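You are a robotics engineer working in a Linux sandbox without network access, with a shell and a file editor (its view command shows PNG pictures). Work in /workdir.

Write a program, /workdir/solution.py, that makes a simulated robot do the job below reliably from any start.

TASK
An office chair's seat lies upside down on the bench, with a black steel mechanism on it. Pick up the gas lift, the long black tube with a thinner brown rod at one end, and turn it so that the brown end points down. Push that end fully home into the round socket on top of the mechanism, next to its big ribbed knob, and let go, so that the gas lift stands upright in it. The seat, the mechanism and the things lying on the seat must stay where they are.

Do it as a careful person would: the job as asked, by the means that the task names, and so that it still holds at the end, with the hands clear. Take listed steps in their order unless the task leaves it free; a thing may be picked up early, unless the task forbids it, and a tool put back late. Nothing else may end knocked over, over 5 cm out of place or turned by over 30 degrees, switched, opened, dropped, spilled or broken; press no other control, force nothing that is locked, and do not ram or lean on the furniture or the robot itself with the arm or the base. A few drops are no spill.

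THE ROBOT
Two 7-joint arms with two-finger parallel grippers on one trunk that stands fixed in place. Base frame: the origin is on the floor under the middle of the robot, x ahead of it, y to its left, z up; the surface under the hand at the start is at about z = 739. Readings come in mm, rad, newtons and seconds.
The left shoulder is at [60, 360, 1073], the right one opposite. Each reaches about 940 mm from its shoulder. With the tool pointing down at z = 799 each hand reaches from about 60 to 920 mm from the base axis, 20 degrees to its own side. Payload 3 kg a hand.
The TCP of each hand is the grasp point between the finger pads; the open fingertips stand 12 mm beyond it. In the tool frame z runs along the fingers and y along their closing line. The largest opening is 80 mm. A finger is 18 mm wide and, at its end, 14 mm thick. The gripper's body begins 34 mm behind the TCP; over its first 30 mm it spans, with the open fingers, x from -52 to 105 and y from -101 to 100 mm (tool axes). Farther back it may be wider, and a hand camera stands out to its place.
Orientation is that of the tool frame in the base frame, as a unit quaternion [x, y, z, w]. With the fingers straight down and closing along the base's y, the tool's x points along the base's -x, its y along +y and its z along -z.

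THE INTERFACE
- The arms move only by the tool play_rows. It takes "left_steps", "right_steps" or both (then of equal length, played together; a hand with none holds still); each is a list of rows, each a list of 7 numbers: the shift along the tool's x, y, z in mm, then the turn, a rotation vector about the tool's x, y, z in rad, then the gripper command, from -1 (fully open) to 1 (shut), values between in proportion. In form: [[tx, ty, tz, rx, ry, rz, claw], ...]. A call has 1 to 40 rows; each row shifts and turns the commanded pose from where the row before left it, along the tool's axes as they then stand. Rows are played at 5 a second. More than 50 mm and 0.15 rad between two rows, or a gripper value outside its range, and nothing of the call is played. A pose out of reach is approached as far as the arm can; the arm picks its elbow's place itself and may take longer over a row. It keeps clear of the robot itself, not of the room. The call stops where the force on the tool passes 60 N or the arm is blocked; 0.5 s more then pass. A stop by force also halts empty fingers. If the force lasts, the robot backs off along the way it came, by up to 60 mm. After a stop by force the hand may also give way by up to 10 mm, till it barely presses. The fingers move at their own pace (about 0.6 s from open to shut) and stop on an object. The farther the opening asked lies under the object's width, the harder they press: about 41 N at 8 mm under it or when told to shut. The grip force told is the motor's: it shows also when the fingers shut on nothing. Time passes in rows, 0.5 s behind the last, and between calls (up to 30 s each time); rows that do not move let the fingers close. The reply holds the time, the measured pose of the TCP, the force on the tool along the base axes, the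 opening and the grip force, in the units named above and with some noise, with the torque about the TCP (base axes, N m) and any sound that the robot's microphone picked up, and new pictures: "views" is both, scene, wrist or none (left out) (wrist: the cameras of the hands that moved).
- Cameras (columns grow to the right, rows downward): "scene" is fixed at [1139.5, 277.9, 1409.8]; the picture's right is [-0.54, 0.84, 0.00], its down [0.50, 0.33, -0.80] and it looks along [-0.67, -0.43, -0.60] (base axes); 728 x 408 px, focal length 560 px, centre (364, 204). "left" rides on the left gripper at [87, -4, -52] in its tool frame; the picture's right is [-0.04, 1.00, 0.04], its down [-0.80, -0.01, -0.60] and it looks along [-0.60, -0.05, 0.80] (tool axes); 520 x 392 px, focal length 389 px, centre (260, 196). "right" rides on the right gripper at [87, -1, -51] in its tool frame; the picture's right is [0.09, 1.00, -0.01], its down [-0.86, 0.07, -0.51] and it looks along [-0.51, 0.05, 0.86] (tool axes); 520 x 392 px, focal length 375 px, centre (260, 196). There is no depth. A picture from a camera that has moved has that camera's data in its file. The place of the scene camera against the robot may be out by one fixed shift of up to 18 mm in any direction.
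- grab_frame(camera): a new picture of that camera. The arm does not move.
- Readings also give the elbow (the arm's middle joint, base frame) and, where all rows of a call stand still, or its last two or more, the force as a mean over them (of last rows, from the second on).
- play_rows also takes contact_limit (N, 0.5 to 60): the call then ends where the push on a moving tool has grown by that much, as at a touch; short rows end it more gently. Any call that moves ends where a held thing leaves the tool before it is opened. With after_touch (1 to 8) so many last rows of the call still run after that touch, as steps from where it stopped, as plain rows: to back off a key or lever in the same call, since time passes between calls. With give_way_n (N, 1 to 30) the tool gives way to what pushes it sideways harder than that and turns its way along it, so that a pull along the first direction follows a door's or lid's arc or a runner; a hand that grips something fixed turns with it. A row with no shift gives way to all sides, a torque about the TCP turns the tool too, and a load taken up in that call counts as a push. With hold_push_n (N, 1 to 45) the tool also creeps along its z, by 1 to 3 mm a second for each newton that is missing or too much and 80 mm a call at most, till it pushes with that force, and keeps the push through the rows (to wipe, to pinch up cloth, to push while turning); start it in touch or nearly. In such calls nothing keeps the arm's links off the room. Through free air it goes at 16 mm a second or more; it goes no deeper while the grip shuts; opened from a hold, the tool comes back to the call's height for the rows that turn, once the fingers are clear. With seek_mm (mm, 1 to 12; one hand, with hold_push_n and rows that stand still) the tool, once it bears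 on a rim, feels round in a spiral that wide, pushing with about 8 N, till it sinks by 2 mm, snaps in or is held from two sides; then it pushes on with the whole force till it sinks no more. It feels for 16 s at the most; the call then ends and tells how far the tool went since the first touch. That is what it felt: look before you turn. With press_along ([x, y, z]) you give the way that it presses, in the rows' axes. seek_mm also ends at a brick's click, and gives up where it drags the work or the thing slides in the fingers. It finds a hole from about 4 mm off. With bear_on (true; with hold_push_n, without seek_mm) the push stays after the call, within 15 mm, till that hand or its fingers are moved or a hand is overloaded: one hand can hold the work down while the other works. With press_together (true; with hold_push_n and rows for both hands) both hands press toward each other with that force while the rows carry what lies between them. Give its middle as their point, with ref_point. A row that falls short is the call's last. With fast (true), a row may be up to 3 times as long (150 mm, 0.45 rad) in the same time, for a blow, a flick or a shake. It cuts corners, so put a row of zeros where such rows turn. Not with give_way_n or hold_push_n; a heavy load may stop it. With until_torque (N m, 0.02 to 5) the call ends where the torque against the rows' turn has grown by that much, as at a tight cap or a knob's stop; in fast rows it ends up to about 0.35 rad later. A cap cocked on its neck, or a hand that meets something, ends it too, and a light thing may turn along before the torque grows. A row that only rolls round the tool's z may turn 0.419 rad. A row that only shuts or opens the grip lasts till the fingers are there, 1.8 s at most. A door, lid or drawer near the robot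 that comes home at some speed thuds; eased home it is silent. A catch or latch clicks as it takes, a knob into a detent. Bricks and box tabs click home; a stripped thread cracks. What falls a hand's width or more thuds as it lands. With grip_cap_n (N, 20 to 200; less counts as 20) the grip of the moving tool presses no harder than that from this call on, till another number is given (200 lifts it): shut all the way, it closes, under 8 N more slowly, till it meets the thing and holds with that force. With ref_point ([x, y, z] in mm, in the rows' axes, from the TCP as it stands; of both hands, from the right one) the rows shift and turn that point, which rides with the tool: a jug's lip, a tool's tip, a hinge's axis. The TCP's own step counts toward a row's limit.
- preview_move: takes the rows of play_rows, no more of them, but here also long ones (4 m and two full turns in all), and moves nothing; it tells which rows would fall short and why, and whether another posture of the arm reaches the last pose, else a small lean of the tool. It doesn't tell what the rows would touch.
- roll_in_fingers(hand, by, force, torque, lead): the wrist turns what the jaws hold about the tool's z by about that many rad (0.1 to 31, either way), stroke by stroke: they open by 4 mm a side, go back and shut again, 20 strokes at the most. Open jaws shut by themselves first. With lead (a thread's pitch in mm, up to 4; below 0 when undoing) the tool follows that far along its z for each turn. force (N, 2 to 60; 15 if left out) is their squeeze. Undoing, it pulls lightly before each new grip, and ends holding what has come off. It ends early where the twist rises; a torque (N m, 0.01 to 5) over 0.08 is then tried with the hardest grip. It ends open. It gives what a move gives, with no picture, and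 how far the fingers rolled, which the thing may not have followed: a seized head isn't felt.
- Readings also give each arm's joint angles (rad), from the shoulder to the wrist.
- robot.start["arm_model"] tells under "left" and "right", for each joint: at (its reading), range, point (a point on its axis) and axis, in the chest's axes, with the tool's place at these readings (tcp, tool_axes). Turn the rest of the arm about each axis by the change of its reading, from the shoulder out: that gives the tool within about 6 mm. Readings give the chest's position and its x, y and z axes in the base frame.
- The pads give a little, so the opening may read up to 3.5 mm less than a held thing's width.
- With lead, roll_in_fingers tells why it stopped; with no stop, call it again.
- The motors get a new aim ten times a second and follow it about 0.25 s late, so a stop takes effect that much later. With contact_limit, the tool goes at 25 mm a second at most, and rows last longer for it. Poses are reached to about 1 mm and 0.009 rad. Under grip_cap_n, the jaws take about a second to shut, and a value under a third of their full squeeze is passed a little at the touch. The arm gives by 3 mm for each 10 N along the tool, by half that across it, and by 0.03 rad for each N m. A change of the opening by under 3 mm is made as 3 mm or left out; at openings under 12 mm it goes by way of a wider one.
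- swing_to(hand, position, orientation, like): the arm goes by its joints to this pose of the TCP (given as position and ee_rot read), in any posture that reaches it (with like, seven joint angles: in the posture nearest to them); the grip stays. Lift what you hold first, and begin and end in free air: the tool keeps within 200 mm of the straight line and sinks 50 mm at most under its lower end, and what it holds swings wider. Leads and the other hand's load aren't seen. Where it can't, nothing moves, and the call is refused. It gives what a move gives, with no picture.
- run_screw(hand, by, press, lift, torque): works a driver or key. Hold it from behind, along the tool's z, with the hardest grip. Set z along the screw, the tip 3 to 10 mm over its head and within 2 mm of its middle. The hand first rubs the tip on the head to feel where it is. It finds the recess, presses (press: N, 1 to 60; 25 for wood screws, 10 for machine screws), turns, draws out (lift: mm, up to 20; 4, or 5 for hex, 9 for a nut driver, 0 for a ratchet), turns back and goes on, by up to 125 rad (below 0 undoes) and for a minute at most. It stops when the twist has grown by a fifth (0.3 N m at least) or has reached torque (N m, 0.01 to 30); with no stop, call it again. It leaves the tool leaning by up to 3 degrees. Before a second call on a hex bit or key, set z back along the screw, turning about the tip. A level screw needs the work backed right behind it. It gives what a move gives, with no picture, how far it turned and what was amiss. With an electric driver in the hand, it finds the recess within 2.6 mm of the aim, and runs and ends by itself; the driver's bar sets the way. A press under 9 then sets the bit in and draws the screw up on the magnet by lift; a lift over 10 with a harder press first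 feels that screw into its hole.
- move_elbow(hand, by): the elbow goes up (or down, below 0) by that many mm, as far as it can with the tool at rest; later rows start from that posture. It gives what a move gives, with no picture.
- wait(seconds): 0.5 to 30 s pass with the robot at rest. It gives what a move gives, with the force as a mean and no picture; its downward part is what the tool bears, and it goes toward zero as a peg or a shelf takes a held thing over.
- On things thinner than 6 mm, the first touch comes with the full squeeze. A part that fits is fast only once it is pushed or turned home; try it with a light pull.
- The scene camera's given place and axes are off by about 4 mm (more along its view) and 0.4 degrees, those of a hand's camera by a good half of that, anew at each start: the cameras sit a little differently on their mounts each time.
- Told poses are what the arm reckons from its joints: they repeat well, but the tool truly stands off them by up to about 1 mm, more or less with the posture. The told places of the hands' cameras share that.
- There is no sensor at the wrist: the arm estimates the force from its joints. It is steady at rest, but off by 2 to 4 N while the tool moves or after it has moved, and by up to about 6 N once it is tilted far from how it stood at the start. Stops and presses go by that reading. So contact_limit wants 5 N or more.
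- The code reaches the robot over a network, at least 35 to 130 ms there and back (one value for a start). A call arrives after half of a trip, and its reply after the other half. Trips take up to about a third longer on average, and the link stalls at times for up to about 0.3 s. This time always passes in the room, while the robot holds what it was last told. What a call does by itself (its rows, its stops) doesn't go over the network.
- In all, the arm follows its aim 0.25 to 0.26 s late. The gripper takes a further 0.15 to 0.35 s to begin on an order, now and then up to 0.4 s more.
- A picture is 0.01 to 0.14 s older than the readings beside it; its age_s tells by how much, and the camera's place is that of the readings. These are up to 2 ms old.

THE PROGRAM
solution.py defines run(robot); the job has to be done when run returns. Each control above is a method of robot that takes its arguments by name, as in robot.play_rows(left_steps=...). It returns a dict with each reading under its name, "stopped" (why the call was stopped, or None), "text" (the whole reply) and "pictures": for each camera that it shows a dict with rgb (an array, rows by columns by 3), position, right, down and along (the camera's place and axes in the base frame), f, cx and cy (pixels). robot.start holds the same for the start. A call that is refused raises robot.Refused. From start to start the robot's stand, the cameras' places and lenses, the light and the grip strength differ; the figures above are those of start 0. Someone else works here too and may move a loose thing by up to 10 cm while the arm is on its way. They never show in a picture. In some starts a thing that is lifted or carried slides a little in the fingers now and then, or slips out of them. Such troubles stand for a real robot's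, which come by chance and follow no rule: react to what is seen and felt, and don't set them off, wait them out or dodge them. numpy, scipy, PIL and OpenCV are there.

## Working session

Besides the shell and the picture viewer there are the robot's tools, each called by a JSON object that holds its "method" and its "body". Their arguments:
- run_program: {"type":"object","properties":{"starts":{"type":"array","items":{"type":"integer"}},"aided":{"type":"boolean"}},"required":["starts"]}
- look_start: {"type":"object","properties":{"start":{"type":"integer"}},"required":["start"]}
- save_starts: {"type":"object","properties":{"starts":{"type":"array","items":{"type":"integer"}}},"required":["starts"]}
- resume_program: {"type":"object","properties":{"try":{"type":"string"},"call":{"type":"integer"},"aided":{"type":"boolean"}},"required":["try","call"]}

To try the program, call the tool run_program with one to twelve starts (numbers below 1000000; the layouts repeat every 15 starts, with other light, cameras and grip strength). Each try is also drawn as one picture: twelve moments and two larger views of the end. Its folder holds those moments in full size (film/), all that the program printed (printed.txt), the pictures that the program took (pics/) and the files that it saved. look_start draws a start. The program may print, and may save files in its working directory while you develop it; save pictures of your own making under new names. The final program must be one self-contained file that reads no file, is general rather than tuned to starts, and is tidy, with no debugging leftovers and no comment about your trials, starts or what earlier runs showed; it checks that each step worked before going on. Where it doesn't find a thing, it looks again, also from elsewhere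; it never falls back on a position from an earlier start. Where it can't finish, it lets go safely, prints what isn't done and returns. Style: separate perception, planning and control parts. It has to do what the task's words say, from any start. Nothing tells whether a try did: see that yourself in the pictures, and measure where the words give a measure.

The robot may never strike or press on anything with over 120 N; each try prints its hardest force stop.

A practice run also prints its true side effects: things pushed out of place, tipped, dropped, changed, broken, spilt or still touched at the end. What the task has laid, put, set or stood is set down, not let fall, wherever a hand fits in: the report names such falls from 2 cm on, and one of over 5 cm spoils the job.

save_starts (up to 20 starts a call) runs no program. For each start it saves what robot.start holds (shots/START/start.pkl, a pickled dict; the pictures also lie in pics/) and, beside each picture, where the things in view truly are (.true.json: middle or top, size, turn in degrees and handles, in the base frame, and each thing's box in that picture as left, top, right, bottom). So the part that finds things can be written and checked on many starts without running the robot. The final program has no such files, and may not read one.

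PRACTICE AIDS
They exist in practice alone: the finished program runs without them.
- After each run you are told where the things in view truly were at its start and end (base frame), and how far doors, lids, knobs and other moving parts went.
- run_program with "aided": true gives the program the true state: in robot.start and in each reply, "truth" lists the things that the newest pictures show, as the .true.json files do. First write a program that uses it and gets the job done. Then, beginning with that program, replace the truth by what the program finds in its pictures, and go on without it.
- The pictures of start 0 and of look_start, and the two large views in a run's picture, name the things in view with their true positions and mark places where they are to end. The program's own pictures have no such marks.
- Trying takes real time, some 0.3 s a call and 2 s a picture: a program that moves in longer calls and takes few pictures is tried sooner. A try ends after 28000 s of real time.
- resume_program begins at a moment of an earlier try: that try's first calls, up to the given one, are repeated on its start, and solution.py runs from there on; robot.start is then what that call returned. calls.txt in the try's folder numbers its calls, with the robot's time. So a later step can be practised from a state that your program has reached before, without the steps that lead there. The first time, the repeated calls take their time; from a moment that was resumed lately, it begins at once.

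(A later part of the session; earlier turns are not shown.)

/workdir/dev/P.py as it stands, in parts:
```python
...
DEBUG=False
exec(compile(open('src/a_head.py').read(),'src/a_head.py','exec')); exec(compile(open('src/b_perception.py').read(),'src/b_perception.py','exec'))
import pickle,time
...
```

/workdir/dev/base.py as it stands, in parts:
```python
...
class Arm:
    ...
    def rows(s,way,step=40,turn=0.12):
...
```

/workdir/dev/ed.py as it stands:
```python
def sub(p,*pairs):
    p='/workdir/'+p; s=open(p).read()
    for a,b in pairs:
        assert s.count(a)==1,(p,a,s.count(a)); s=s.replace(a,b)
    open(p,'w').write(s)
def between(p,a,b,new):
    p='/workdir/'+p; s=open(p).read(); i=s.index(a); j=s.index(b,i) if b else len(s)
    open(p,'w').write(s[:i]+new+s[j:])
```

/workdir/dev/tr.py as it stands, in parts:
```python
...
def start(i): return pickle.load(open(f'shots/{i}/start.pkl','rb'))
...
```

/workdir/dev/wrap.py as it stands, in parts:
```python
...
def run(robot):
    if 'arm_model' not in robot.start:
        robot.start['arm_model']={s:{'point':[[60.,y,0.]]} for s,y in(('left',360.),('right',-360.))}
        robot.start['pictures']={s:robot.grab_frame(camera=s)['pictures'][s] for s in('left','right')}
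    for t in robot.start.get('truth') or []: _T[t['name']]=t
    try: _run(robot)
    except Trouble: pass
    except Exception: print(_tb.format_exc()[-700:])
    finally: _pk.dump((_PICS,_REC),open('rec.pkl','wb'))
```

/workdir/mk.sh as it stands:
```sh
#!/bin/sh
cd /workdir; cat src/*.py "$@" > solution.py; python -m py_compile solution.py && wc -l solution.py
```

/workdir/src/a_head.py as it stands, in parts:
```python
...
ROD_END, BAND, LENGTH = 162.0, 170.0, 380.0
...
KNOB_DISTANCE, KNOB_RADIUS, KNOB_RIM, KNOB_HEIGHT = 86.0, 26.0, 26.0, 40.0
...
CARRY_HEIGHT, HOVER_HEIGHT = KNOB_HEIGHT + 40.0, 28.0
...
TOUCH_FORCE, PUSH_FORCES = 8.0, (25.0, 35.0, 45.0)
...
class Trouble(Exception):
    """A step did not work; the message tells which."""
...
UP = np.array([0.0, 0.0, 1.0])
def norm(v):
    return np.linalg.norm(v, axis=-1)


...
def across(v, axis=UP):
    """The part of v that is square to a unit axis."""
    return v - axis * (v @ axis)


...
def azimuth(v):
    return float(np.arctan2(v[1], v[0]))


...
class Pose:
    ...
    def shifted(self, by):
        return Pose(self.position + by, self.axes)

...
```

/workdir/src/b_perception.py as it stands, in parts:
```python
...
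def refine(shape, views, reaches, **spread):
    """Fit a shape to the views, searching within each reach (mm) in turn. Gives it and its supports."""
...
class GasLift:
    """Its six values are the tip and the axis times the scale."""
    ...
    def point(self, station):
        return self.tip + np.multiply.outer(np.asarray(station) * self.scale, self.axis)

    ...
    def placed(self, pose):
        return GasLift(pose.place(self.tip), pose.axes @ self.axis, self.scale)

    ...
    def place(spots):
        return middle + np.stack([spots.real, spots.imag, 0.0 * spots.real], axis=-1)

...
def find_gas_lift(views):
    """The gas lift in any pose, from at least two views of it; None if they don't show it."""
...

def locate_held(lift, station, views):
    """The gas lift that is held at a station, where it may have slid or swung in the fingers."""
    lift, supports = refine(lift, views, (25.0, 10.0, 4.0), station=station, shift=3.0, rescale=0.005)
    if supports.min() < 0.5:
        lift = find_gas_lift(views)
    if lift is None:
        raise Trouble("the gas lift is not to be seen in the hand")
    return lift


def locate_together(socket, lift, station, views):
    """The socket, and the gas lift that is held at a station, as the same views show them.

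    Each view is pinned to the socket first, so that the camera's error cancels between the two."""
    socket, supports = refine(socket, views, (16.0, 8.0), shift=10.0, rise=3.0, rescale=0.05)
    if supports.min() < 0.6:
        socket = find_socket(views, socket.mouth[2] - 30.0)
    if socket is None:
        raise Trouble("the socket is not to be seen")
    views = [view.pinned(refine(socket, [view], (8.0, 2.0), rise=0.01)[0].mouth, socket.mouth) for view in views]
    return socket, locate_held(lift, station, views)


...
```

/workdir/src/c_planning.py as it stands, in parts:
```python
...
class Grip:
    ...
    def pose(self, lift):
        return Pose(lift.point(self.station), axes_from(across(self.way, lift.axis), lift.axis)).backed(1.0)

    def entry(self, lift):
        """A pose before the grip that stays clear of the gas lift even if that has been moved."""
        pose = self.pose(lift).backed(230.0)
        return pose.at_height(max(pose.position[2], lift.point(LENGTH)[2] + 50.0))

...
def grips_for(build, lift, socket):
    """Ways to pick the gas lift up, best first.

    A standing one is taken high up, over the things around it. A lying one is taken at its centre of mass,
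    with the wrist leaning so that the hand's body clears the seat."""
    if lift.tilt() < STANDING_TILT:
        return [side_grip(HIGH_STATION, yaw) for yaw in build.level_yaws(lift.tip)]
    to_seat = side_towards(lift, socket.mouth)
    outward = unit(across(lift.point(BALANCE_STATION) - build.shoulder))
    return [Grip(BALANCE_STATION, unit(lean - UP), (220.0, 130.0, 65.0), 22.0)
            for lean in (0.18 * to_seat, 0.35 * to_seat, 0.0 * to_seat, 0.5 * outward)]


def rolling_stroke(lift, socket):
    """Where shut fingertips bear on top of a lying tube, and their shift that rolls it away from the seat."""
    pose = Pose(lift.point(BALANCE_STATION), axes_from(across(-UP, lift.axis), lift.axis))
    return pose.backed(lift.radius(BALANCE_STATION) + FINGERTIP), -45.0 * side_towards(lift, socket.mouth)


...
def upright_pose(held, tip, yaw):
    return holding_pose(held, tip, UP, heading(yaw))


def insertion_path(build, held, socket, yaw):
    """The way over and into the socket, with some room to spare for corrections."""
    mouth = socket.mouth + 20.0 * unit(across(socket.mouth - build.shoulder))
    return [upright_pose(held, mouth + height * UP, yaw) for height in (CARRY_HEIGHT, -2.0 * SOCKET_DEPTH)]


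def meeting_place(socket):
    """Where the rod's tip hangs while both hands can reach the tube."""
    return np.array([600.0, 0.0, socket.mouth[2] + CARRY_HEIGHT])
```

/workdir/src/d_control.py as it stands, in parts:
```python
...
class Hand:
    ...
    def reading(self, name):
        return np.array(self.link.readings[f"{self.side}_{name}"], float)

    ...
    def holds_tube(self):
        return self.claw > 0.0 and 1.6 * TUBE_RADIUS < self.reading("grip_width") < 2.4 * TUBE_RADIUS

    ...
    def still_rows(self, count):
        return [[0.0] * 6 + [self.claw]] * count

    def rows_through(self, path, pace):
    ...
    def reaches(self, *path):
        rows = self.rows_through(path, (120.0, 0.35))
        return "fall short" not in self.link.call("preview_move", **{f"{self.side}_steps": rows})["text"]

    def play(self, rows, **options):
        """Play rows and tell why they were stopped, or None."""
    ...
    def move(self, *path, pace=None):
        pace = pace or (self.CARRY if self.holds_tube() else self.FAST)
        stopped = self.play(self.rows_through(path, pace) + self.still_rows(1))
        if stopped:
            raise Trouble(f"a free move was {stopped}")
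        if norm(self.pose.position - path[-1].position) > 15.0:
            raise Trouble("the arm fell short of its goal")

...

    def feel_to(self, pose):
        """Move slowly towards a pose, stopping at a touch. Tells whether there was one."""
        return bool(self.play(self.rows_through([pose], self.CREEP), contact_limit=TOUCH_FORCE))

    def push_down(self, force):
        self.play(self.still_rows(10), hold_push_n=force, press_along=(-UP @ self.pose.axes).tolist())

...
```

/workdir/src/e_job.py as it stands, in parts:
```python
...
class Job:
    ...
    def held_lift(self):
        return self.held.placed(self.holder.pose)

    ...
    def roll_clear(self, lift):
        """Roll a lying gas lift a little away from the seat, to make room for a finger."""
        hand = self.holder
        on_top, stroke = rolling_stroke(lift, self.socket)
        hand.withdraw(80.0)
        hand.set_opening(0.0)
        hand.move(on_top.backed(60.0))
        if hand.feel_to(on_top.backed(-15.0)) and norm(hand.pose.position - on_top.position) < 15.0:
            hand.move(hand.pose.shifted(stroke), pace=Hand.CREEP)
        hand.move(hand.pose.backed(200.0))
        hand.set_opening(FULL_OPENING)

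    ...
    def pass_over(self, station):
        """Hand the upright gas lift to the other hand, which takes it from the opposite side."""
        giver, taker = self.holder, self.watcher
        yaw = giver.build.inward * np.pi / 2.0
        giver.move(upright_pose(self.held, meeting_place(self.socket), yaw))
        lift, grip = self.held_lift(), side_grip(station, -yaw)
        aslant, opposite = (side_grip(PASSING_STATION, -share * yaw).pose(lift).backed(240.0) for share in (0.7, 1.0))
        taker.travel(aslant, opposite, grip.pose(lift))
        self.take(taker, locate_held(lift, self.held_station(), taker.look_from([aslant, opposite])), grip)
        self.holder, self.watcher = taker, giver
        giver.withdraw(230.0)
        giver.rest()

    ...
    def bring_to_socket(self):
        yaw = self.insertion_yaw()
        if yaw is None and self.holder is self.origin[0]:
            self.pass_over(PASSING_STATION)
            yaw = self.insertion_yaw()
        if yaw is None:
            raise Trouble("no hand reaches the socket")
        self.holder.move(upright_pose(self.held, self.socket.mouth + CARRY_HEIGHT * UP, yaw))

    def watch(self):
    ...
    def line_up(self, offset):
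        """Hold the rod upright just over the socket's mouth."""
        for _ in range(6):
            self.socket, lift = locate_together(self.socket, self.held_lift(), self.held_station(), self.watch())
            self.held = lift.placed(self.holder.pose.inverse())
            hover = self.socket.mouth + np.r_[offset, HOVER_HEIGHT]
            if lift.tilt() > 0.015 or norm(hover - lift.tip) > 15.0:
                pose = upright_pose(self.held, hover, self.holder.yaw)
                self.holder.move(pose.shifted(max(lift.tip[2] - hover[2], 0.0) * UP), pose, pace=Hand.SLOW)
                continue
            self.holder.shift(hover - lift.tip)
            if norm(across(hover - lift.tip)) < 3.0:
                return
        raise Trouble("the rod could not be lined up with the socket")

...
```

{"method": "resume_program", "body": {"try": "runs/027_start13", "call": 43, "aided": true}}

```text
start 13: the program ran to its end; ended at 49 s after 0 calls; force stops 0; side effects: none; picture: runs/028_start13/film.png
truly, at the start (base frame, mm): tilt housing middle [771.0, 71.0, 769.0], turned to -0.0 degrees (shut 0.0, open 10.0); gas lift outer tube middle [562.0, -249.0, 692.0], slid to -0.0 (shut 0.0, open 96.0); tilt tension knob middle [728.0, 73.0, 820.0], turned to 0.0 degrees (shut 0.0, open 720.0); gas lift middle [736.0, -244.0, 692.0], turned -88.0 degrees; seat height lever middle [796.0, -131.0, 783.0], turned to -0.0 degrees (shut 0.0, open 9.0); long cross-head screwdriver middle [665.0, -27.0, 751.0], turned -18.0 degrees; machine screw middle [678.0, 28.0, 749.0], turned -94.0 degrees; machine screw middle [770.0, 152.0, 744.0], turned 76.0 degrees; chair tilt mechanism middle [790.0, 70.0, 758.0], turned -94.0 degrees; chair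 seat middle [784.0, 69.0, 709.0], turned -94.0 degrees
truly, at the end (base frame, mm): tilt housing middle [771.0, 71.0, 769.0], turned to -0.0 degrees (shut 0.0, open 10.0)
truly, parts that move: tilt housing turns from 0 (shut) to 10 (open) degrees: -0 at the start, -0 to -0 on the way, -0 at the end; gas lift outer tube slides from 0 (shut) to 96 (open) mm: -0 at the start, -0 to -0 on the way, -0 at the end; tilt tension knob turns from 0 (shut) to 720 (open) degrees: 0 at the start, 0 to 0 on the way, 0 at the end; seat height lever turns from 0 (shut) to 9 (open) degrees: -0 at the start, -0 to -0 on the way, -0 at the end
Traceback (most recent call last):
  File "solution.py", line 1151, in run
    try: _run(robot)
         ~~~~^^^^^^^
  File "solution.py", line 1068, in run
    job = Job(robot)
  File "solution.py", line 820, in __init__
    self.hands = [Hand(self.link, "right"), Hand(self.link, "left")]
                  ~~~~^^^^^^^^^^^^^^^^^^^^
  File "solution.py", line 700, in __init__
    self.build = Build(shoulder, -np.sign(shoulder[1]), self.pose.inverse() @ View(start["pictures"][side]).pose)
                                                                                   ~~~~~~~~~~~~~~~~~^^^^^^
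KeyError: 'right'
```

```bash
cd /workdir && dev/S 028_start13 'roll_clear|find_gas|contact|TROUBLE|raise_up' 170 | head -40
```

```text
(no output)
```

```bash
cd /workdir && python - <<'EOF'
import sys; sys.path.insert(0,'dev')
from ed import *
sub('dev/wrap.py',("""    if 'arm_model' not in robot.start:
        robot.start['arm_model']={s:{'point':[[60.,y,0.]]} for s,y in(('left',360.),('right',-360.))}
""","""    if len(robot.start['pictures'])<3:
"""))
EOF
./mk.sh dev/wrap.py
```

```text
1153 solution.py
```

{"method": "resume_program", "body": {"try": "runs/027_start13", "call": 43, "aided": true}}

```text
start 13: the program ran to its end; ended at 361 s after 250 calls; force stops 0; side effects: none; picture: runs/029_start13/film.png
truly, at the start (base frame, mm): tilt housing middle [771.0, 71.0, 769.0], turned to -0.0 degrees (shut 0.0, open 10.0); gas lift outer tube middle [562.0, -249.0, 692.0], slid to -0.0 (shut 0.0, open 96.0); tilt tension knob middle [728.0, 73.0, 820.0], turned to 0.0 degrees (shut 0.0, open 720.0); gas lift middle [736.0, -244.0, 692.0], turned -88.0 degrees; seat height lever middle [796.0, -131.0, 783.0], turned to -0.0 degrees (shut 0.0, open 9.0); long cross-head screwdriver middle [665.0, -27.0, 751.0], turned -18.0 degrees; machine screw middle [678.0, 28.0, 749.0], turned -94.0 degrees; machine screw middle [770.0, 152.0, 744.0], turned 76.0 degrees; chair tilt mechanism middle [790.0, 70.0, 758.0], turned -94.0 degrees; chair seat middle [784.0, 69.0, 709.0], turned -94.0 degrees
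truly, at the end (base frame, mm): tilt housing middle [771.0, 71.0, 769.0], turned to -0.0 degrees (shut 0.0, open 10.0); gas lift outer tube middle [813.0, 68.0, 1043.0], slid to -0.0 (shut 0.0, open 96.0); gas lift middle [813.0, 68.0, 868.0], turned -59.0 degrees; seat height lever middle [797.0, -131.0, 783.0], turned to -0.0 degrees (shut 0.0, open 9.0); tilt tension knob middle [729.0, 73.0, 820.0], turned to 0.0 degrees (shut 0.0, open 720.0); long cross-head screwdriver middle [665.0, -27.0, 751.0], turned -18.0 degrees; machine screw middle [678.0, 28.0, 749.0], turned -94.0 degrees; chair tilt mechanism middle [790.0, 70.0, 758.0], turned -94.0 degrees; chair seat middle [784.0, 69.0, 709.0], turned -94.0 degrees; machine screw middle [770.0, 152.0, 744.0], turned 76.0 degrees; left-hand loop armrest middle [901.0, 535.0, 723.0], turned 108.0 degrees
truly, parts that move: tilt housing turns from 0 (shut) to 10 (open) degrees: -0 at the start, -0 to -0 on the way, -0 at the end; gas lift outer tube slides from 0 (shut) to 96 (open) mm: -0 at the start, -0 to -0 on the way, -0 at the end; tilt tension knob turns from 0 (shut) to 720 (open) degrees: 0 at the start, 0 to 0 on the way, 0 at the end; seat height lever turns from 0 (shut) to 9 (open) degrees: -0 at the start, -0 to -0 on the way, -0 at the end
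Setback: the fingers met something on their way round the tube.
Setback: the fingers met something on their way round the tube.
Setback: the fingers met something on their way round the tube.
Setback: the fingers met something on their way round the tube.
Done: the gas lift stands in the socket, pushed home.
```

```bash
cd /workdir && dev/S 029_start13 'roll_clear|find_gas|contact|TROUBLE|raise_up' 170 | head -40
```

```text
 >> find_gas_lift GasLift(tip=array([ 814.24, -186.54, 700.36]), axis=array([-1. , -0.05, -0.02]), scale=0.9430392222164717)
32 t 80.5 take<pick r {'contact_limit': 8.0} [ 628.6 -201.6 729.3] F [-4. 0.6 1.7] w 69.0 stopped in row 9 (right hand): the force on the tool changed by as much as was a
!! TROUBLE the fingers met something on their way round the tube
33 t 81.7 roll_clear<pick r [ 628.5 -201.6 729.3] F [-3.8 0.9 1.8] w 69.0 
34 t 83.9 roll_clear<pick r [ 627.9 -213. 788.5] F [-2.1 -0.2 1.1] w 69.0 
35 t 85.0 roll_clear<pick r [ 627.8 -216.3 808.1] F [-1.6 0.7 0.3] w 69.0 
36 t 87.0 roll_clear<pick r [ 627.8 -216.3 808. ] F [-1.5 -0.3 -0.4] w 0.0 
37 t 88.2 roll_clear<pick r [ 625. -194.9 792. ] F [-2.5 1.8 1.3] w 0.0 
38 t 92.1 roll_clear<pick r {'contact_limit': 8.0} [ 626.7 -194.9 726.9] F [-1.2 3.1 0.5] w 0.0 stopped in row 16 (right hand): the force on the tool changed by as much a
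39 t 95.0 roll_clear<pick r [ 628.8 -240.7 726.7] F [-2.4 1.9 1.1] w 0.0 
40 t 96.9 roll_clear<pick r [ 624.5 -241.1 926.7] F [-1.9 1.2 0. ] w 0.0 
41 t 98.7 roll_clear<pick r [ 624.5 -241.2 926.5] F [-1.9 1.3 -0.2] w 80.0 
 >> find_gas_lift lift [ 815.23 -196.06 697.81] ax [-57.24 -2.69 -0.37] k 0.939 err tip [-8.18 0.97 6.81] s260 [-2.37 1.01 5.24] k 0.977
78 t 135.2 take<pick r {'contact_limit': 8.0} [ 630.9 -209.3 718. ] F [-2.1 -0.1 0.1] w 69.0 stopped in row 12 (right hand): the force on the tool changed by as much as w
!! TROUBLE the fingers met something on their way round the tube
79 t 136.5 roll_clear<pick r [ 629.9 -209. 718.2] F [-2.3 -2.3 -0.7] w 68.8 
80 t 138.6 roll_clear<pick r [ 629.3 -219.5 777.3] F [-1.7 0.4 -0.6] w 69.0 
81 t 139.6 roll_clear<pick r [ 629.8 -223.4 796.2] F [-1.2 0.5 1.3] w 69.0 
82 t 141.6 roll_clear<pick r [ 628.9 -223.5 796.5] F [-2.1 1.2 -0.2] w 0.0 
83 t 142.9 roll_clear<pick r [ 629.4 -203.7 792.7] F [-1.5 1.4 0.7] w 0.0 
84 t 146.8 roll_clear<pick r {'contact_limit': 8.0} [ 630.1 -205.5 726.9] F [-1.8 1.8 -0.4] w 0.0 stopped in row 16 (right hand): the force on the tool changed by as much
85 t 149.4 roll_clear<pick r [ 632.3 -250.2 726.9] F [-2. 0.6 0.1] w 0.0 
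86 t 151.2 roll_clear<pick r [ 630.7 -250.3 927.2] F [-0.4 1.2 0.8] w 0.0 
87 t 153.1 roll_clear<pick r [ 630.7 -250.3 926.9] F [0.5 1. 0.8] w 79.6 
 >> find_gas_lift lift [ 814.56 -195.92 699.65] ax [-57.23 -2.77 -0.91] k 0.930 err tip [-9.85 1.11 8.65] s260 [-1.63 0.91 4.81] k 0.967
124 t 190.4 take<pick r {'contact_limit': 8.0} [ 631.4 -209.3 718. ] F [-2.8 1.9 0.5] w 68.8 stopped in row 12 (right hand): the force on the tool changed by as much as w
!! TROUBLE the fingers met something on their way round the tube
125 t 191.7 roll_clear<pick r [ 630.4 -209.2 717.8] F [-3.5 1.7 1.5] w 68.8 
126 t 193.9 roll_clear<pick r [ 629.5 -219.5 777. ] F [-3.7 1.3 -0.2] w 68.8 
127 t 195.0 roll_clear<pick r [ 629.7 -223. 797. ] F [-3. 1. 1.2] w 68.8 
128 t 196.9 roll_clear<pick r [ 629.7 -223.2 796.8] F [-2.8 0.5 1.5] w 0.0 
129 t 198.2 roll_clear<pick r [ 629.3 -204.7 792.2] F [-3.1 -0.1 -0.3] w 0.0 
130 t 202.1 roll_clear<pick r {'contact_limit': 8.0} [ 629.8 -204.8 727.1] F [-3.3 1.9 1.2] w 0.0 stopped in row 16 (right hand): the force on the tool changed by as much
131 t 204.7 roll_clear<pick r [ 632.1 -249.8 726.7] F [-1.1 0.7 1.4] w 0.0 
132 t 206.5 roll_clear<pick r [ 629.3 -249.6 927. ] F [-1. 0.2 1.5] w 0.0 
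133 t 208.3 roll_clear<pick r [ 629.3 -249.6 926.8] F [-1.1 0.1 1.6] w 80.0 
 >> find_gas_lift lift [ 814.62 -195.42 702.16] ax [-57.13 -3.45 -2.66] k 0.918 err tip [-9.79 1.6 11.16] s260 [ 1.89 -1.27 0.08] k 0.955
170 t 245.9 take<pick r {'contact_limit': 8.0} [ 632.6 -208.8 717.4] F [-1.5 0.4 2.5] w 68.0 stopped in row 11 (right hand): the force on the tool changed by as much as w
!! TROUBLE the fingers met something on their way round the tube
171 t 247.2 roll_clear<pick r [ 632.6 -208.8 717.5] F [-1.5 0. 2.3] w 67.8 
```

```bash
cd /workdir && python - <<'EOF'
import sys; sys.path.insert(0,'dev')
from ed import *
sub('src/d_control.py',('''    def push_down(''','''    def drag(self, by):
        """Shift while the fingertips bear lightly on what they touch."""
        self.play(self.still_rows(3) + self.rows_through([self.pose.shifted(by)], self.CREEP), hold_push_n=TOUCH_FORCE)

    def push_down('''))
sub('src/e_job.py',('hand.move(hand.pose.shifted(stroke), pace=Hand.CREEP)','hand.drag(stroke)'))
sub('src/c_planning.py',('65.0), 22.0)','65.0), 17.0)'),('-45.0 * side','-36.0 * side'))
EOF
./mk.sh dev/wrap.py; grep -h -B1 "take<pick.*contact" runs/02[179]_*/log.txt | grep "ax \[-5" | sed 's/.*s260//' | tr -s ' ' | tr '\n' ';'
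```

```text
1157 solution.py
 [-1.86 1.32 0.09] k 1.009; [-10.67 4.59 6.79] k 1.018; [-2.64 1.27 0.83] k 1.026; [-2.05 1.17 0.15] k 1.014; [-3.46 1.02 1.93] k 1.020; [-5.04 -0.02 2.74] k 1.026; [-1.85 1.16 1.15] k 1.009; [-1.22 1.22 -1.04] k 1.019; [-2.01 0.41 -0.03] k 1.024; [ 3.65 1.41 -1.05] k 0.983; [-1.7 1.28 0.26] k 1.004; [-1.95 1.34 3.85] k 0.976; [-2.26 0.75 6.04] k 0.961; [0.12 1.14 3.71] k 0.948; [-3.04 1.04 4.36] k 0.979; [-4.21 0.81 5.74] k 0.980; [-3.42 0.88 5.72] k 0.978; [-2.8 1.07 3.8 ] k 0.980; [-2.45 0.91 4.5 ] k 0.977; [-2.26 0.27 4.59] k 0.969; [0.77 1.29 2.28] k 0.959; [-2.33 1.11 4.91] k 0.983;
```

{"method": "resume_program", "body": {"try": "runs/027_start13", "call": 43, "aided": true}}

```text
start 13: the program ran to its end; ended at 239 s after 156 calls; force stops 0; side effects: driver was pushed out of place; picture: runs/030_start13/film.png
truly, at the start (base frame, mm): tilt housing middle [771.0, 71.0, 769.0], turned to -0.0 degrees (shut 0.0, open 10.0); gas lift outer tube middle [562.0, -249.0, 692.0], slid to -0.0 (shut 0.0, open 96.0); tilt tension knob middle [728.0, 73.0, 820.0], turned to 0.0 degrees (shut 0.0, open 720.0); gas lift middle [736.0, -244.0, 692.0], turned -88.0 degrees; seat height lever middle [796.0, -131.0, 783.0], turned to -0.0 degrees (shut 0.0, open 9.0); long cross-head screwdriver middle [665.0, -27.0, 751.0], turned -18.0 degrees; machine screw middle [678.0, 28.0, 749.0], turned -94.0 degrees; machine screw middle [770.0, 152.0, 744.0], turned 76.0 degrees; chair tilt mechanism middle [790.0, 70.0, 758.0], turned -94.0 degrees; chair seat middle [784.0, 69.0, 709.0], turned -94.0 degrees
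truly, at the end (base frame, mm): tilt housing middle [771.0, 71.0, 769.0], turned to -0.0 degrees (shut 0.0, open 10.0); gas lift outer tube middle [813.0, 69.0, 1043.0], slid to -0.0 (shut 0.0, open 96.0); gas lift middle [813.0, 69.0, 868.0], turned 30.0 degrees; tilt tension knob middle [729.0, 74.0, 820.0], turned to 0.0 degrees (shut 0.0, open 720.0); seat height lever middle [797.0, -130.0, 783.0], turned to -0.0 degrees (shut 0.0, open 9.0); machine screw middle [770.0, 152.0, 744.0], turned 76.0 degrees; long cross-head screwdriver middle [693.0, -100.0, 750.0], turned 66.0 degrees; machine screw middle [678.0, 28.0, 749.0], turned -94.0 degrees; chair tilt mechanism middle [790.0, 70.0, 758.0], turned -93.0 degrees; chair seat middle [784.0, 69.0, 709.0], turned -94.0 degrees
truly, parts that move: tilt housing turns from 0 (shut) to 10 (open) degrees: -0 at the start, -0 to -0 on the way, -0 at the end; gas lift outer tube slides from 0 (shut) to 96 (open) mm: -0 at the start, -0 to -0 on the way, -0 at the end; tilt tension knob turns from 0 (shut) to 720 (open) degrees: 0 at the start, 0 to 0 on the way, 0 at the end; seat height lever turns from 0 (shut) to 9 (open) degrees: -0 at the start, -0 to -0 on the way, -0 at the end
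Setback: the fingers met something on their way round the tube.
Setback: the gas lift slipped out of the fingers.
Done: the gas lift stands in the socket, pushed home.
```

```bash
cd /workdir && dev/S 030_start13 'roll_clear.*hold|find_gas|contact|TROUBLE|raise_up' 150 | head -40
```

```text
 >> find_gas_lift GasLift(tip=array([ 814.27, -186.63, 700.07]), axis=array([-1. , -0.05, -0.02]), scale=0.9421728349435298)
32 t 80.4 take<pick r {'contact_limit': 8.0} [ 627.8 -201.1 726.9] F [-3.9 0.6 1.3] w 64.0 stopped in row 9 (right hand): the force on the tool change
!! TROUBLE the fingers met something on their way round the tube
38 t 91.6 roll_clear<pick r {'contact_limit': 8.0} [ 627.6 -196.1 726.9] F [-0.6 0.9 0.4] w 0.0 stopped in row 15 (right hand): the force on the tool 
39 t 94.4 roll_clear<pick r {'hold_push_n': 8.0} [ 630.6 -233.4 725.7] F [-0.3 -0.3 7. ] w 0.0 
 >> find_gas_lift lift [ 817.57 -205.14 697.45] ax [-57.23 -2.82 -0.35] k 0.941 err tip [-6.81 0.39 6.45] s260 [-1.54 1.26 4.94] k 0.979
78 t 135.6 take<pick r {'contact_limit': 8.0} [ 630.6 -214.6 696.8] F [-2.5 1.4 1.3] w 64.0 
80 t 139.0 raise_upright r [ 631.1 -234.5 731.5] F [-2.7 2.3 -9.3] w 47.3 
81 t 141.2 raise_upright r [ 631.5 -234.8 896.7] F [-1.6 -0.7 2. ] w 24.9 thud stopped in row 7 (right hand): the held thing left the tool; the comman
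!! TROUBLE the gas lift slipped out of the fingers
 >> find_gas_lift lift [ 813.08 -221.68 697.91] ax [-57.19 -2.15 -2.77] k 0.957 err tip [-1.41 3.34 6.91] s260 [ 0.15 -3.16 -5.12] k 0.996
121 t 183.5 take<pick r {'contact_limit': 8.0} [ 625.5 -225.5 691.3] F [-2.6 1.7 1.7] w 64.4 
123 t 187.0 raise_upright r [ 625.1 -244.9 726.1] F [-3. 1.1 -9.8] w 47.3 
124 t 189.1 raise_upright r [ 625.7 -246.6 891.3] F [-1. 0.4 -8. ] w 47.3 
126 t 194.8 raise_upright r [ 625.7 -247.7 1087.4] F [ -4.9 -2.1 -10.4] w 47.3 
 >> find_gas_lift lift [754.38 -16.63 771.73] ax [ 9.29 15.71 54.32] k 0.858 err tip [ 2.86 9.33 19.57] s260 [-2.81 1.27 -5.47] k 0.892
143 t 219.3 lower_into_socket r {'contact_limit': 8.0} [ 813. 65.7 1136.3] F [-6.2 -0.1 -8.2] w 44.6 stopped in row 12 (right hand): the force on the 
```

```bash
cd /workdir && sed -n '/^121 t/,/^14[4] t/p' runs/030_start13/log.txt | sed -e 's/  */ /g' -e 's/play_ //' | cut -c1-270; echo; for d in runs/021* runs/027* runs/029*; do echo $d $(grep -E "raise_upright|bring_to_socket|line_up<l|lower_into" $d/log.txt | grep -E " w [45]" | sed -E 's/.* t [0-9.]+ (.).* w ([0-9.]+) .*/\1\2/' | uniq | tr '\n' ' '); done
```

```text
121 t 183.5 take<pick r {'contact_limit': 8.0} [ 625.5 -225.5 691.3] F [-2.6 1.7 1.7] w 64.4 q [ 0.42 0.82 -0.15 1.97 0.81 0.38 -0.45] 
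122 t 185.2 take<pick r [ 625.4 -225.4 691.3] F [0.2 1.5 1.7] w 47.3 q [ 0.42 0.82 -0.15 1.97 0.81 0.38 -0.45] 
123 t 187.0 raise_upright r [ 625.1 -244.9 726.1] F [-3. 1.1 -9.8] w 47.3 q [ 0.42 0.73 -0.2 2.03 0.76 0.43 -0.44] 
124 t 189.1 raise_upright r [ 625.7 -246.6 891.3] F [-1. 0.4 -8. ] w 47.3 q [ 0.55 0.35 -0.37 2.15 0.49 0.65 -0.2 ] 
126 t 194.8 raise_upright r [ 625.7 -247.7 1087.4] F [ -4.9 -2.1 -10.4] w 47.3 q [ 0.19 0.04 -0.29 2.36 1.91 1.29 0.69] 
128 t 198.7 bring_to_socket r [ 809. 69.6 1086.3] F [-11.3 -0.7 -10.3] w 44.8 q [ 0.47 0.85 -0.15 1.17 1.94 1.09 1.13] thud 
130 t 201.2 watch<line_up l [ 683.4 208.7 1051.1] F [ 0.5 -1.6 -0.1] w 80.0 q [ 0.05 0.15 0.17 2.04 0.29 0.62 -0.87] 
131 look left #29
132 t 203.9 watch<line_up l [ 836.2 255.9 1052.8] F [-1.4 -1.7 0.6] w 80.0 q [-0.08 0.9 0.25 0.8 0.22 1.43 -1.71] 
133 look left #30
 >> find_gas_lift lift [754.38 -16.63 771.73] ax [ 9.29 15.71 54.32] k 0.858 err tip [ 2.86 9.33 19.57] s260 [-2.81 1.27 -5.47] k 0.892
 >> locate_held lift [754.38 -16.63 771.73] ax [ 9.29 15.71 54.32] k 0.858 err tip [ 2.86 9.33 19.57] s260 [-2.81 1.27 -5.47] k 0.892
 >> locate_together sock [812.21 71.57 814.73] k 0.952 err [1.21 3.57 3.83] k 0.991 | lift [754.38 -16.63 771.73] ax [ 9.29 15.71 54.32] k 0.858 err tip [ 2.86 9.33 19.57] s260 [-2.81 1.27 -5.47] k 0.892
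134 t 207.4 line_up<lower_into_socket r [ 810.4 66.2 1175.1] F [ -4.8 0.2 -11.7] w 44.6 q [ 0.38 0.83 -0.04 1.12 2.12 1.22 0.92] 
135 look left #31
136 t 210.0 watch<line_up l [ 685.1 208.5 1053. ] F [ 0.2 -2.8 1.3] w 80.0 q [ 0.04 0.15 0.18 2.04 0.3 0.61 -0.88] 
137 look left #32
 >> locate_held lift [828.3 58.65 829.66] ax [-3.34 1.87 57.17] k 0.867 err tip [0.31 2.65 7.02] s260 [ -1.31 1.36 -17.51] k 0.902
 >> locate_together sock [812.59 71.14 813.71] k 0.969 err [1.59 2.14 2.81] k 1.008 | lift [828.3 58.65 829.66] ax [-3.34 1.87 57.17] k 0.867 err tip [0.31 2.65 7.02] s260 [ -1.31 1.36 -17.51] k 0.902
138 t 211.8 line_up<lower_into_socket r [ 815. 67.6 1187.4] F [ -4.2 -0.4 -11.4] w 44.6 q [ 0.37 0.85 -0.03 1.07 2.12 1.21 0.99] 
139 look left #33
140 t 214.6 watch<line_up l [ 837.2 255.2 1053.2] F [-0.7 -1.6 0.2] w 80.0 q [-0.08 0.91 0.25 0.78 0.21 1.44 -1.7 ] 
141 look left #34
 >> locate_held lift [814.34 71.93 841.56] ax [-0.05 -0.32 57.3 ] k 0.875 err tip [-0.17 2.93 7.06] s260 [ -1.81 1.67 -15.35] k 0.910
 >> locate_together sock [812.81 70.31 812.94] k 0.971 err [1.81 1.31 2.04] k 1.010 | lift [814.34 71.93 841.56] ax [-0.05 -0.32 57.3 ] k 0.875 err tip [-0.17 2.93 7.06] s260 [ -1.81 1.67 -15.35] k 0.910
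142 t 216.0 line_up<lower_into_socket r [ 813.7 65.4 1187.7] F [ -6. -0.4 -11.5] w 44.6 q [ 0.36 0.85 -0.03 1.08 2.11 1.22 1. ] 
143 t 219.3 lower_into_socket r {'contact_limit': 8.0} [ 813. 65.7 1136.3] F [-6.2 -0.1 -8.2] w 44.6 q [ 0.37 0.9 -0.04 1.11 2.15 1.28 0.93] stopped in row 12 (right hand): the force on the tool changed by as much as was asked; the commanded pose now lies on the row's l
144 t 221.1 settle<push_home r [ 813. 65.7 1136.3] F [-6.5 -1.5 -1.1] w 79.6 q [ 0.37 0.9 -0.04 1.11 2.15 1.28 0.93] 

runs/021_start0 r52.2 p52.0 b52.2 l52.0
runs/021_start1 r47.1 p47.1
runs/021_start2 r45.8 b45.8 l45.8
runs/021_start3 r52.7 b52.7 l52.7
runs/021_start4 r45.4 p45.4 b45.4 l45.4
runs/021_start5 r52.5 b52.5 l52.2
runs/021_start6 r51.6 r51.1 r51.2 b51.2 l51.2
runs/021_start7 r52.5 b52.5 l52.5
runs/027_start0 r52.2 b52.2 l52.2
runs/027_start1 r47.1 p47.1 b47.1 l47.1
runs/027_start10 r45.4 r45.8 p45.8 b45.4 l45.4
runs/027_start11 r52.6 p52.4 b52.4 l52.4
runs/027_start12 r51.2 b51.2 l51.2
runs/027_start13
runs/027_start14 r52.4 b52.2 l52.2
runs/027_start8 r52.4 b52.4 l52.4
runs/027_start9 r52.4 r52.0 b52.0 l52.0
runs/029_start13 r47.3 b47.3 l47.3 l47.1
```

View /workdir/runs/030_start13/film.png

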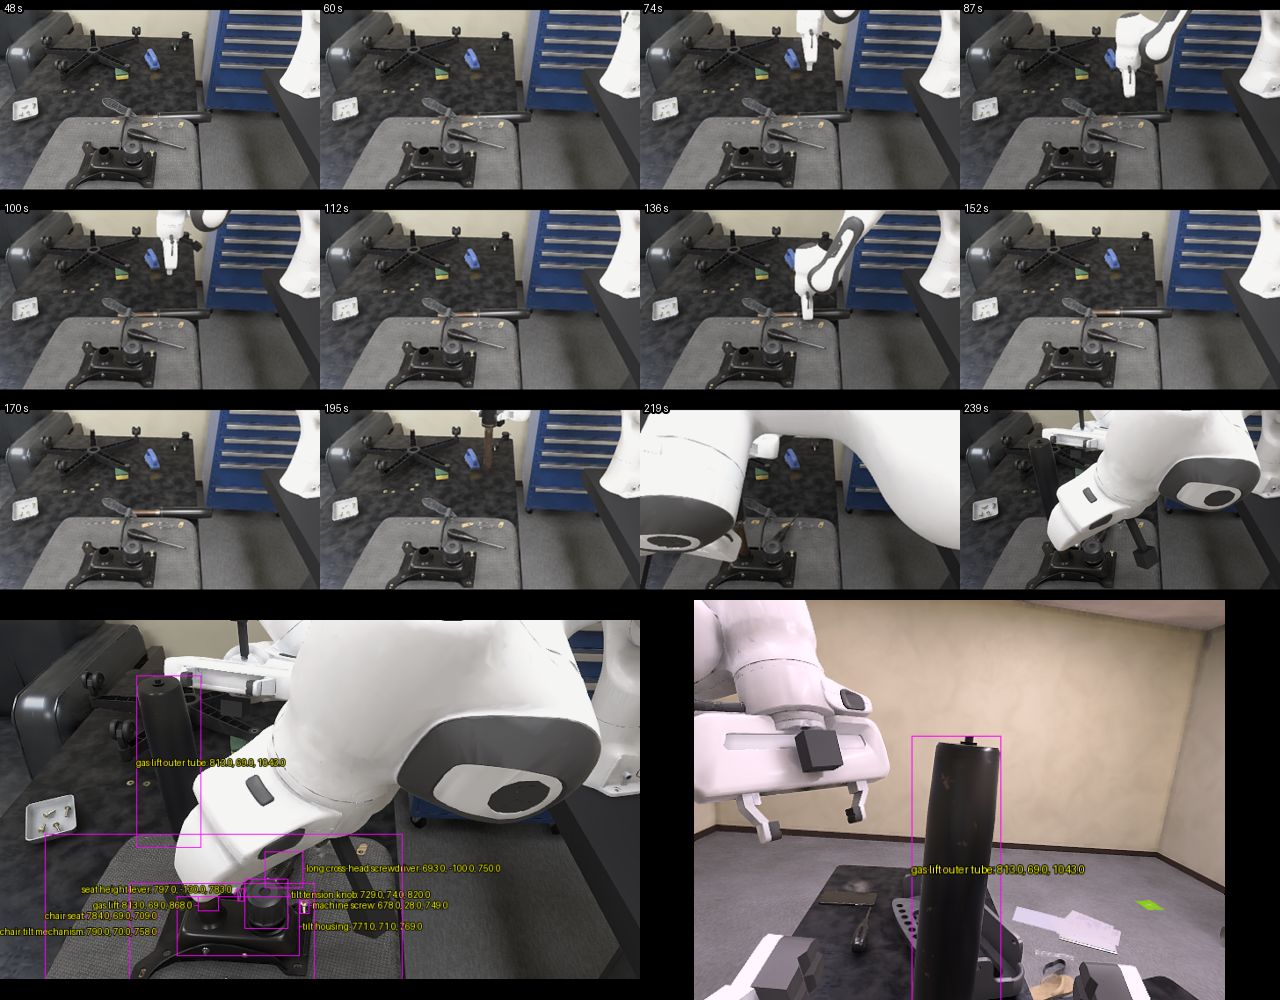

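```bash
cd /workdir && for d in 013_start10 013_start3 014_start3 021_start6 027_start9; do echo == $d; dev/S $d 'thud|left the tool|(pick_up|raise_upright) (play_ )?r|take<pick.* w [45]' 170 | head -9; done; grep -h -m1 "locate_together" runs/02[17]*/log.txt | sed -e 's/.*| lift//' -e 's/  */ /g' | cut -c1-140
```

```text
== 013_start10
24 t 23.6 pick_up r [ 687.4 -192.7 887.7] F [ 2. -0.8 -1.8] w 80.0 
25 t 24.9 take<pick_up r [ 687.4 -192.8 888.1] F [ 1.7 -0.6 -2.3] w 69.1 
26 t 25.9 take<pick_up r [ 687.8 -190.2 878.9] F [ 1.6 -1. -0.9] w 69.1 
28 t 27.1 take<pick_up r [ 691.6 -179.6 789.9] F [ 1.1 -0.7 -1.3] w 69.1 
30 t 28.4 take<pick_up r [ 692.1 -169.4 726. ] F [ 1.6 -0.1 -0.3] w 69.1 
32 t 31.9 take<pick_up r {'contact_limit': 8.0} [ 692.4 -157.6 659.9] F [ 2.5 -0.7 0. ] w 69.1 
33 t 33.5 take<pick_up r [ 692.4 -157.9 660. ] F [-0.9 -0.4 0.3] w 45.1 
34 t 35.2 pick_up r [ 692.8 -177.8 695.2] F [ 1.9 0.1 -10.4] w 45.1 
35 t 36.9 pick_up r [ 692.8 -178. 863.4] F [ 2.6 -0.5 -0.7] w 34.9 thud, thud stopped in row 7 (right hand): the held thing left the tool; the commanded pose is now the m
== 013_start3
24 t 26.1 pick_up r [ 632.2 -449.3 1210.8] F [1.3 3.2 2.1] w 79.9 
25 t 27.3 take<pick_up r [ 632.1 -449.5 1210.8] F [1.2 3.4 2. ] w 79.9 
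26 t 28.7 take<pick_up r [ 648.2 -423.9 1094.5] F [1.1 3. 2.2] w 79.9 
28 t 30.1 take<pick_up r [ 692.3 -358. 1092.6] F [0.9 2.3 2. ] w 79.9 
30 t 31.6 take<pick_up r [ 722. -311.9 1093.2] F [1.3 1.7 2.3] w 79.9 
32 t 35.2 take<pick_up r {'contact_limit': 8.0} [ 758.1 -256.9 1093.1] F [0.7 0.9 2.4] w 79.9 
33 t 36.8 take<pick_up r [ 758.2 -256.6 1092.9] F [0.7 1.1 2.8] w 52.7 
34 t 38.6 pick_up r [ 757.1 -277.3 1127.5] F [ 0.9 2.9 -6.1] w 52.7 
35 t 41.0 pick_up r [ 757.3 -276.3 1327.1] F [ 2.3 3.7 -7.3] w 52.7 
== 014_start3
24 t 25.3 pick_up r [ 629.8 -451. 1211.3] F [0.9 2.7 1.3] w 79.9 
25 t 26.6 take<pick_up r [ 629.6 -450.9 1211.3] F [0.8 2.8 1.4] w 79.9 
26 t 28.0 take<pick_up r [ 646.2 -424.2 1093.9] F [1.7 3.3 3. ] w 79.9 
28 t 29.4 take<pick_up r [ 690.2 -359.5 1094.7] F [1.2 2.9 1.3] w 79.9 
30 t 31.1 take<pick_up r [ 721.5 -312.3 1093.8] F [1.5 1.7 0.7] w 79.9 
32 t 34.7 take<pick_up r {'contact_limit': 8.0} [ 758.2 -257.5 1093.4] F [0.4 2. 2.3] w 79.9 
33 t 36.8 take<pick_up r [ 758.2 -257.7 1093.8] F [0.5 1.8 2.9] w 52.7 
34 t 39.2 pick_up r [ 756.6 -278.3 1126.5] F [ 0.9 2.9 -6.3] w 52.0 
35 t 40.8 pick_up r [ 756.7 -277.3 1250.4] F [2.2 3.5 2.3] w 23.0 stopped in row 5 (right hand): the held thing left the tool; the commanded pose is now the measured one 
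== 021_start6
33 t 34.9 take<pick r [ 740.3 -251.8 1076.6] F [-0.2 -1.7 -0.6] w 52.6 
34 t 37.2 raise_upright r [ 741.4 -272. 1109.4] F [-0.7 -0.5 -0.8] w 51.6 
35 t 39.8 raise_upright r [ 740.5 -272.5 1312.4] F [-1. 1.1 -8.2] w 51.6 
37 t 41.5 bring_to_socket r [ 735.1 -158.4 1312.6] F [-0.2 -1.1 1.2] w 0.0 thud stopped in row 5 (right hand): the held thing left the tool; the commanded pose is now the
78 t 88.0 take<pick r [ 735.7 -188.2 1076.4] F [-1.4 -1. 1.3] w 52.0 
79 t 89.9 raise_upright r [ 736. -207.9 1113.3] F [-1.6 -0.9 4.3] w 51.1 
80 t 92.1 raise_upright r [ 737.1 -207.6 1306. ] F [-0.5 -1.1 -7.8] w 51.2 
== 027_start9
33 t 33.5 take<pick r [ 727.4 -227.1 1085. ] F [0.2 0. 2.1] w 52.4 
34 t 35.3 raise_upright r [ 727.1 -246.5 1118.8] F [ 1.9 0.7 -6.6] w 52.4 
35 t 37.6 raise_upright r [ 728.3 -247.3 1332.5] F [ 0.8 -0.1 -7.1] w 52.0 
 [782.59 62.79 969.31] ax [-0.01 0.54 57.3 ] k 1.037 err tip [-2.9 -0.21 0.81] s260 [-1.5 2.32 -5.55] k 0.977
 [786.33 141.31 878.11] ax [ 0.65 0.89 57.29] k 0.950 err tip [-5.67 -0.71 1.08] s260 [-2.85 -2.59 5.38] k 1.018
 [774.07 97.65 983.27] ax [ 0.35 0.55 57.3 ] k 1.047 err tip [-1.44 -1.35 -2.23] s260 [-1.19 1.26 -8.93] k 0.976
 [850.61 200.71 866.08] ax [ 0.53 0.24 57.3 ] k 0.945 err tip [-1.41 2.21 1.57] s260 [-1.98 1.82 6.06] k 1.019
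 [729.56 91.13 989.97] ax [ 0.89 -0.25 57.29] k 1.032 err tip [-2.45 -1.36 2.95] s260 [-1.12 1.78 -6.12] k 0.967
 [718.62 125.57 934.13] ax [ 1.05 -0.36 57.29] k 1.041 err tip [-0.89 0.07 -3.88] s260 [ -0.23 -0.19 -10.52] k 0.976
 [706.13 197.1 968.09] ax [ 1.32 -1.02 57.28] k 1.045 err tip [-0.38 1.61 1.55] s260 [-1.3 1.09 -5.59] k 0.974
 [775.81 65.64 982.48] ax [ 1.25 -0.05 57.29] k 1.064 err tip [-2.21 0.14 -0.04] s260 [-1.89 1.32 0.7 ] k 1.003
 [781.4 205.06 899.07] ax [ 0.41 0.24 57.3 ] k 0.962 err tip [-1.1 0.55 1.07] s260 [-0.74 0.19 -0.25] k 0.995
 [868.32 128.98 856.93] ax [ 0.44 -0.67 57.29] k 0.928 err tip [-4.18 1.49 3.93] s260 [-0.89 0.12 5.3 ] k 1.006
 [725.64 261.15 968.97] ax [-0.22 -0.24 57.3 ] k 1.068 err tip [-0.85 3.64 -2.53] s260 [-0.49 1.07 -3.66] k 0.996
 [744.29 203.74 967. ] ax [-0.09 -1.76 57.27] k 1.044 err tip [0.29 0.76 0.45] s260 [-0.13 1.03 -1.01] k 0.995
 [754.99 90.81 965.18] ax [ 0.23 -0.8 57.29] k 1.068 err tip [-1.01 -0.18 -0.84] s260 [ 0.12 1.67 -0.38] k 1.002
 [764.29 57.57 997.87] ax [ 0.32 -1.06 57.29] k 1.068 err tip [-0.71 1.1 0.84] s260 [0.86 3.13 1.26] k 1.001
 [723.32 140.24 998.1 ] ax [ 0.58 -0.8 57.29] k 1.068 err tip [-0.68 1.74 -1.42] s260 [-0.74 2.16 0.26] k 1.006
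```

```bash
cd /workdir && cat > /tmp/ed5.py <<'EOF'
import sys; sys.path.insert(0,'dev')
from ed import *
between('src/b_perception.py','def locate_held','def locate_together','''def locate_held(lift, station, views):
    """The gas lift that was held at a station, but may have slid down or swung in the fingers since."""
    def fit(guess, pivot, shift):
        return refine(guess, views, (25.0, 10.0, 4.0), station=pivot, shift=shift, rescale=0.005)

    slides = np.arange(0.0, LENGTH - station + 25.0, 50.0)
    best, supports = max((fit(GasLift(lift.point(-slide), lift.axis, lift.scale), station + slide, 3.0) for slide in slides),
                         key=lambda entry: entry[1].sum())
    if supports.min() > 0.55:
        return best
    found = find_gas_lift(views)
    if found is None:
        raise Trouble("the gas lift is not to be seen in the hand")
    return fit(GasLift(found.tip, found.axis, lift.scale), BAND, 30.0)[0]


''')
sub('src/c_planning.py',('''def insertion_path(''','''def carrying_path(held, tip, socket, yaw):
    """From where the tip is to over the socket, by way of the seat's far half, past the lever and the tools."""
    over = socket.mouth + CARRY_HEIGHT * UP
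    beside = over + [65.0, np.clip(tip[1] - over[1], -130.0, 130.0), 0.0]
    return [upright_pose(held, place, yaw) for place in (beside, over)]


def hovering_path(held, pose, hover):
    """Up until the tip is clear, across and upright, and down until the tip is at the hovering place."""
    tip, goal = held.placed(pose).tip, upright_pose(held, hover, azimuth(pose.axes[:, 2]))
    height = max(tip[2], hover[2] + (KNOB_HEIGHT if norm(across(hover - tip)) > 30.0 else 0.0))
    return [pose.shifted((height - tip[2]) * UP), goal.shifted((height - hover[2]) * UP), goal]


def insertion_path('''))
sub('src/e_job.py',('''        self.holder.move(upright_pose(self.held, self.socket.mouth + CARRY_HEIGHT * UP, yaw))
''','''        path = carrying_path(self.held, self.held_lift().tip, self.socket, yaw)
        self.holder.carry(*(path if self.holder.reaches(*path) else path[1:]))
'''),
('''                pose = upright_pose(self.held, hover, self.holder.yaw)
                self.holder.move(pose.shifted(max(lift.tip[2] - hover[2], 0.0) * UP), pose, pace=Hand.SLOW)
''','''                risen, *onward = hovering_path(self.held, self.holder.pose, hover)
                self.holder.move(risen, pace=Hand.SLOW)
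                self.holder.carry(*onward)
'''),
('''        giver.move(upright_pose(self.held, meeting_place(self.socket), yaw))
''','''        if not giver.carry(upright_pose(self.held, meeting_place(self.socket), yaw)):
            raise Trouble("the gas lift touched something on its way to the other hand")
'''),
('for _ in range(6):','for _ in range(8):'))
sub('src/d_control.py',('''    def feel_to(self, pose):
        """Move slowly towards a pose, stopping at a touch. Tells whether there was one."""
        return bool(self.play(self.rows_through([pose], self.CREEP), contact_limit=TOUCH_FORCE))
''','''    def feel_to(self, *path, pace=CREEP):
        """Move slowly along a path, stopping at a touch. Tells whether there was one."""
        return bool(self.play(self.rows_through(path, pace), contact_limit=TOUCH_FORCE))

    def carry(self, *path):
        """Carry the load by feel. If it touches anything, stop and lift it off. Tells whether it arrived."""
        touched = self.feel_to(*path, pace=self.SLOW)
        if touched:
            self.move(self.pose.shifted(40.0 * UP), pace=self.SLOW)
        return not touched
'''))
EOF
python /tmp/ed5.py
cat > dev/slip.py <<'EOF'

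# dev: loosen the fingers for a moment in the middle of the first guarded carry
_play=Hand.play; _once=[1]
def _p(self,rows,**o):
    if _once and 'contact_limit' in o and len(rows)>25 and self.holds_tube():
        _once.pop(); rows=[list(r) for r in rows]; i=int(len(rows)*SLIP_AT)
        for r in rows[i:i+1]: r[6]=1-2*(float(self.reading('grip_width'))+4)/80
    return _play(self,rows,**o)
Hand.play=_p
SLIP_AT=0.58
EOF
./mk.sh dev/wrap.py dev/slip.py
```

```text
1197 solution.py
```

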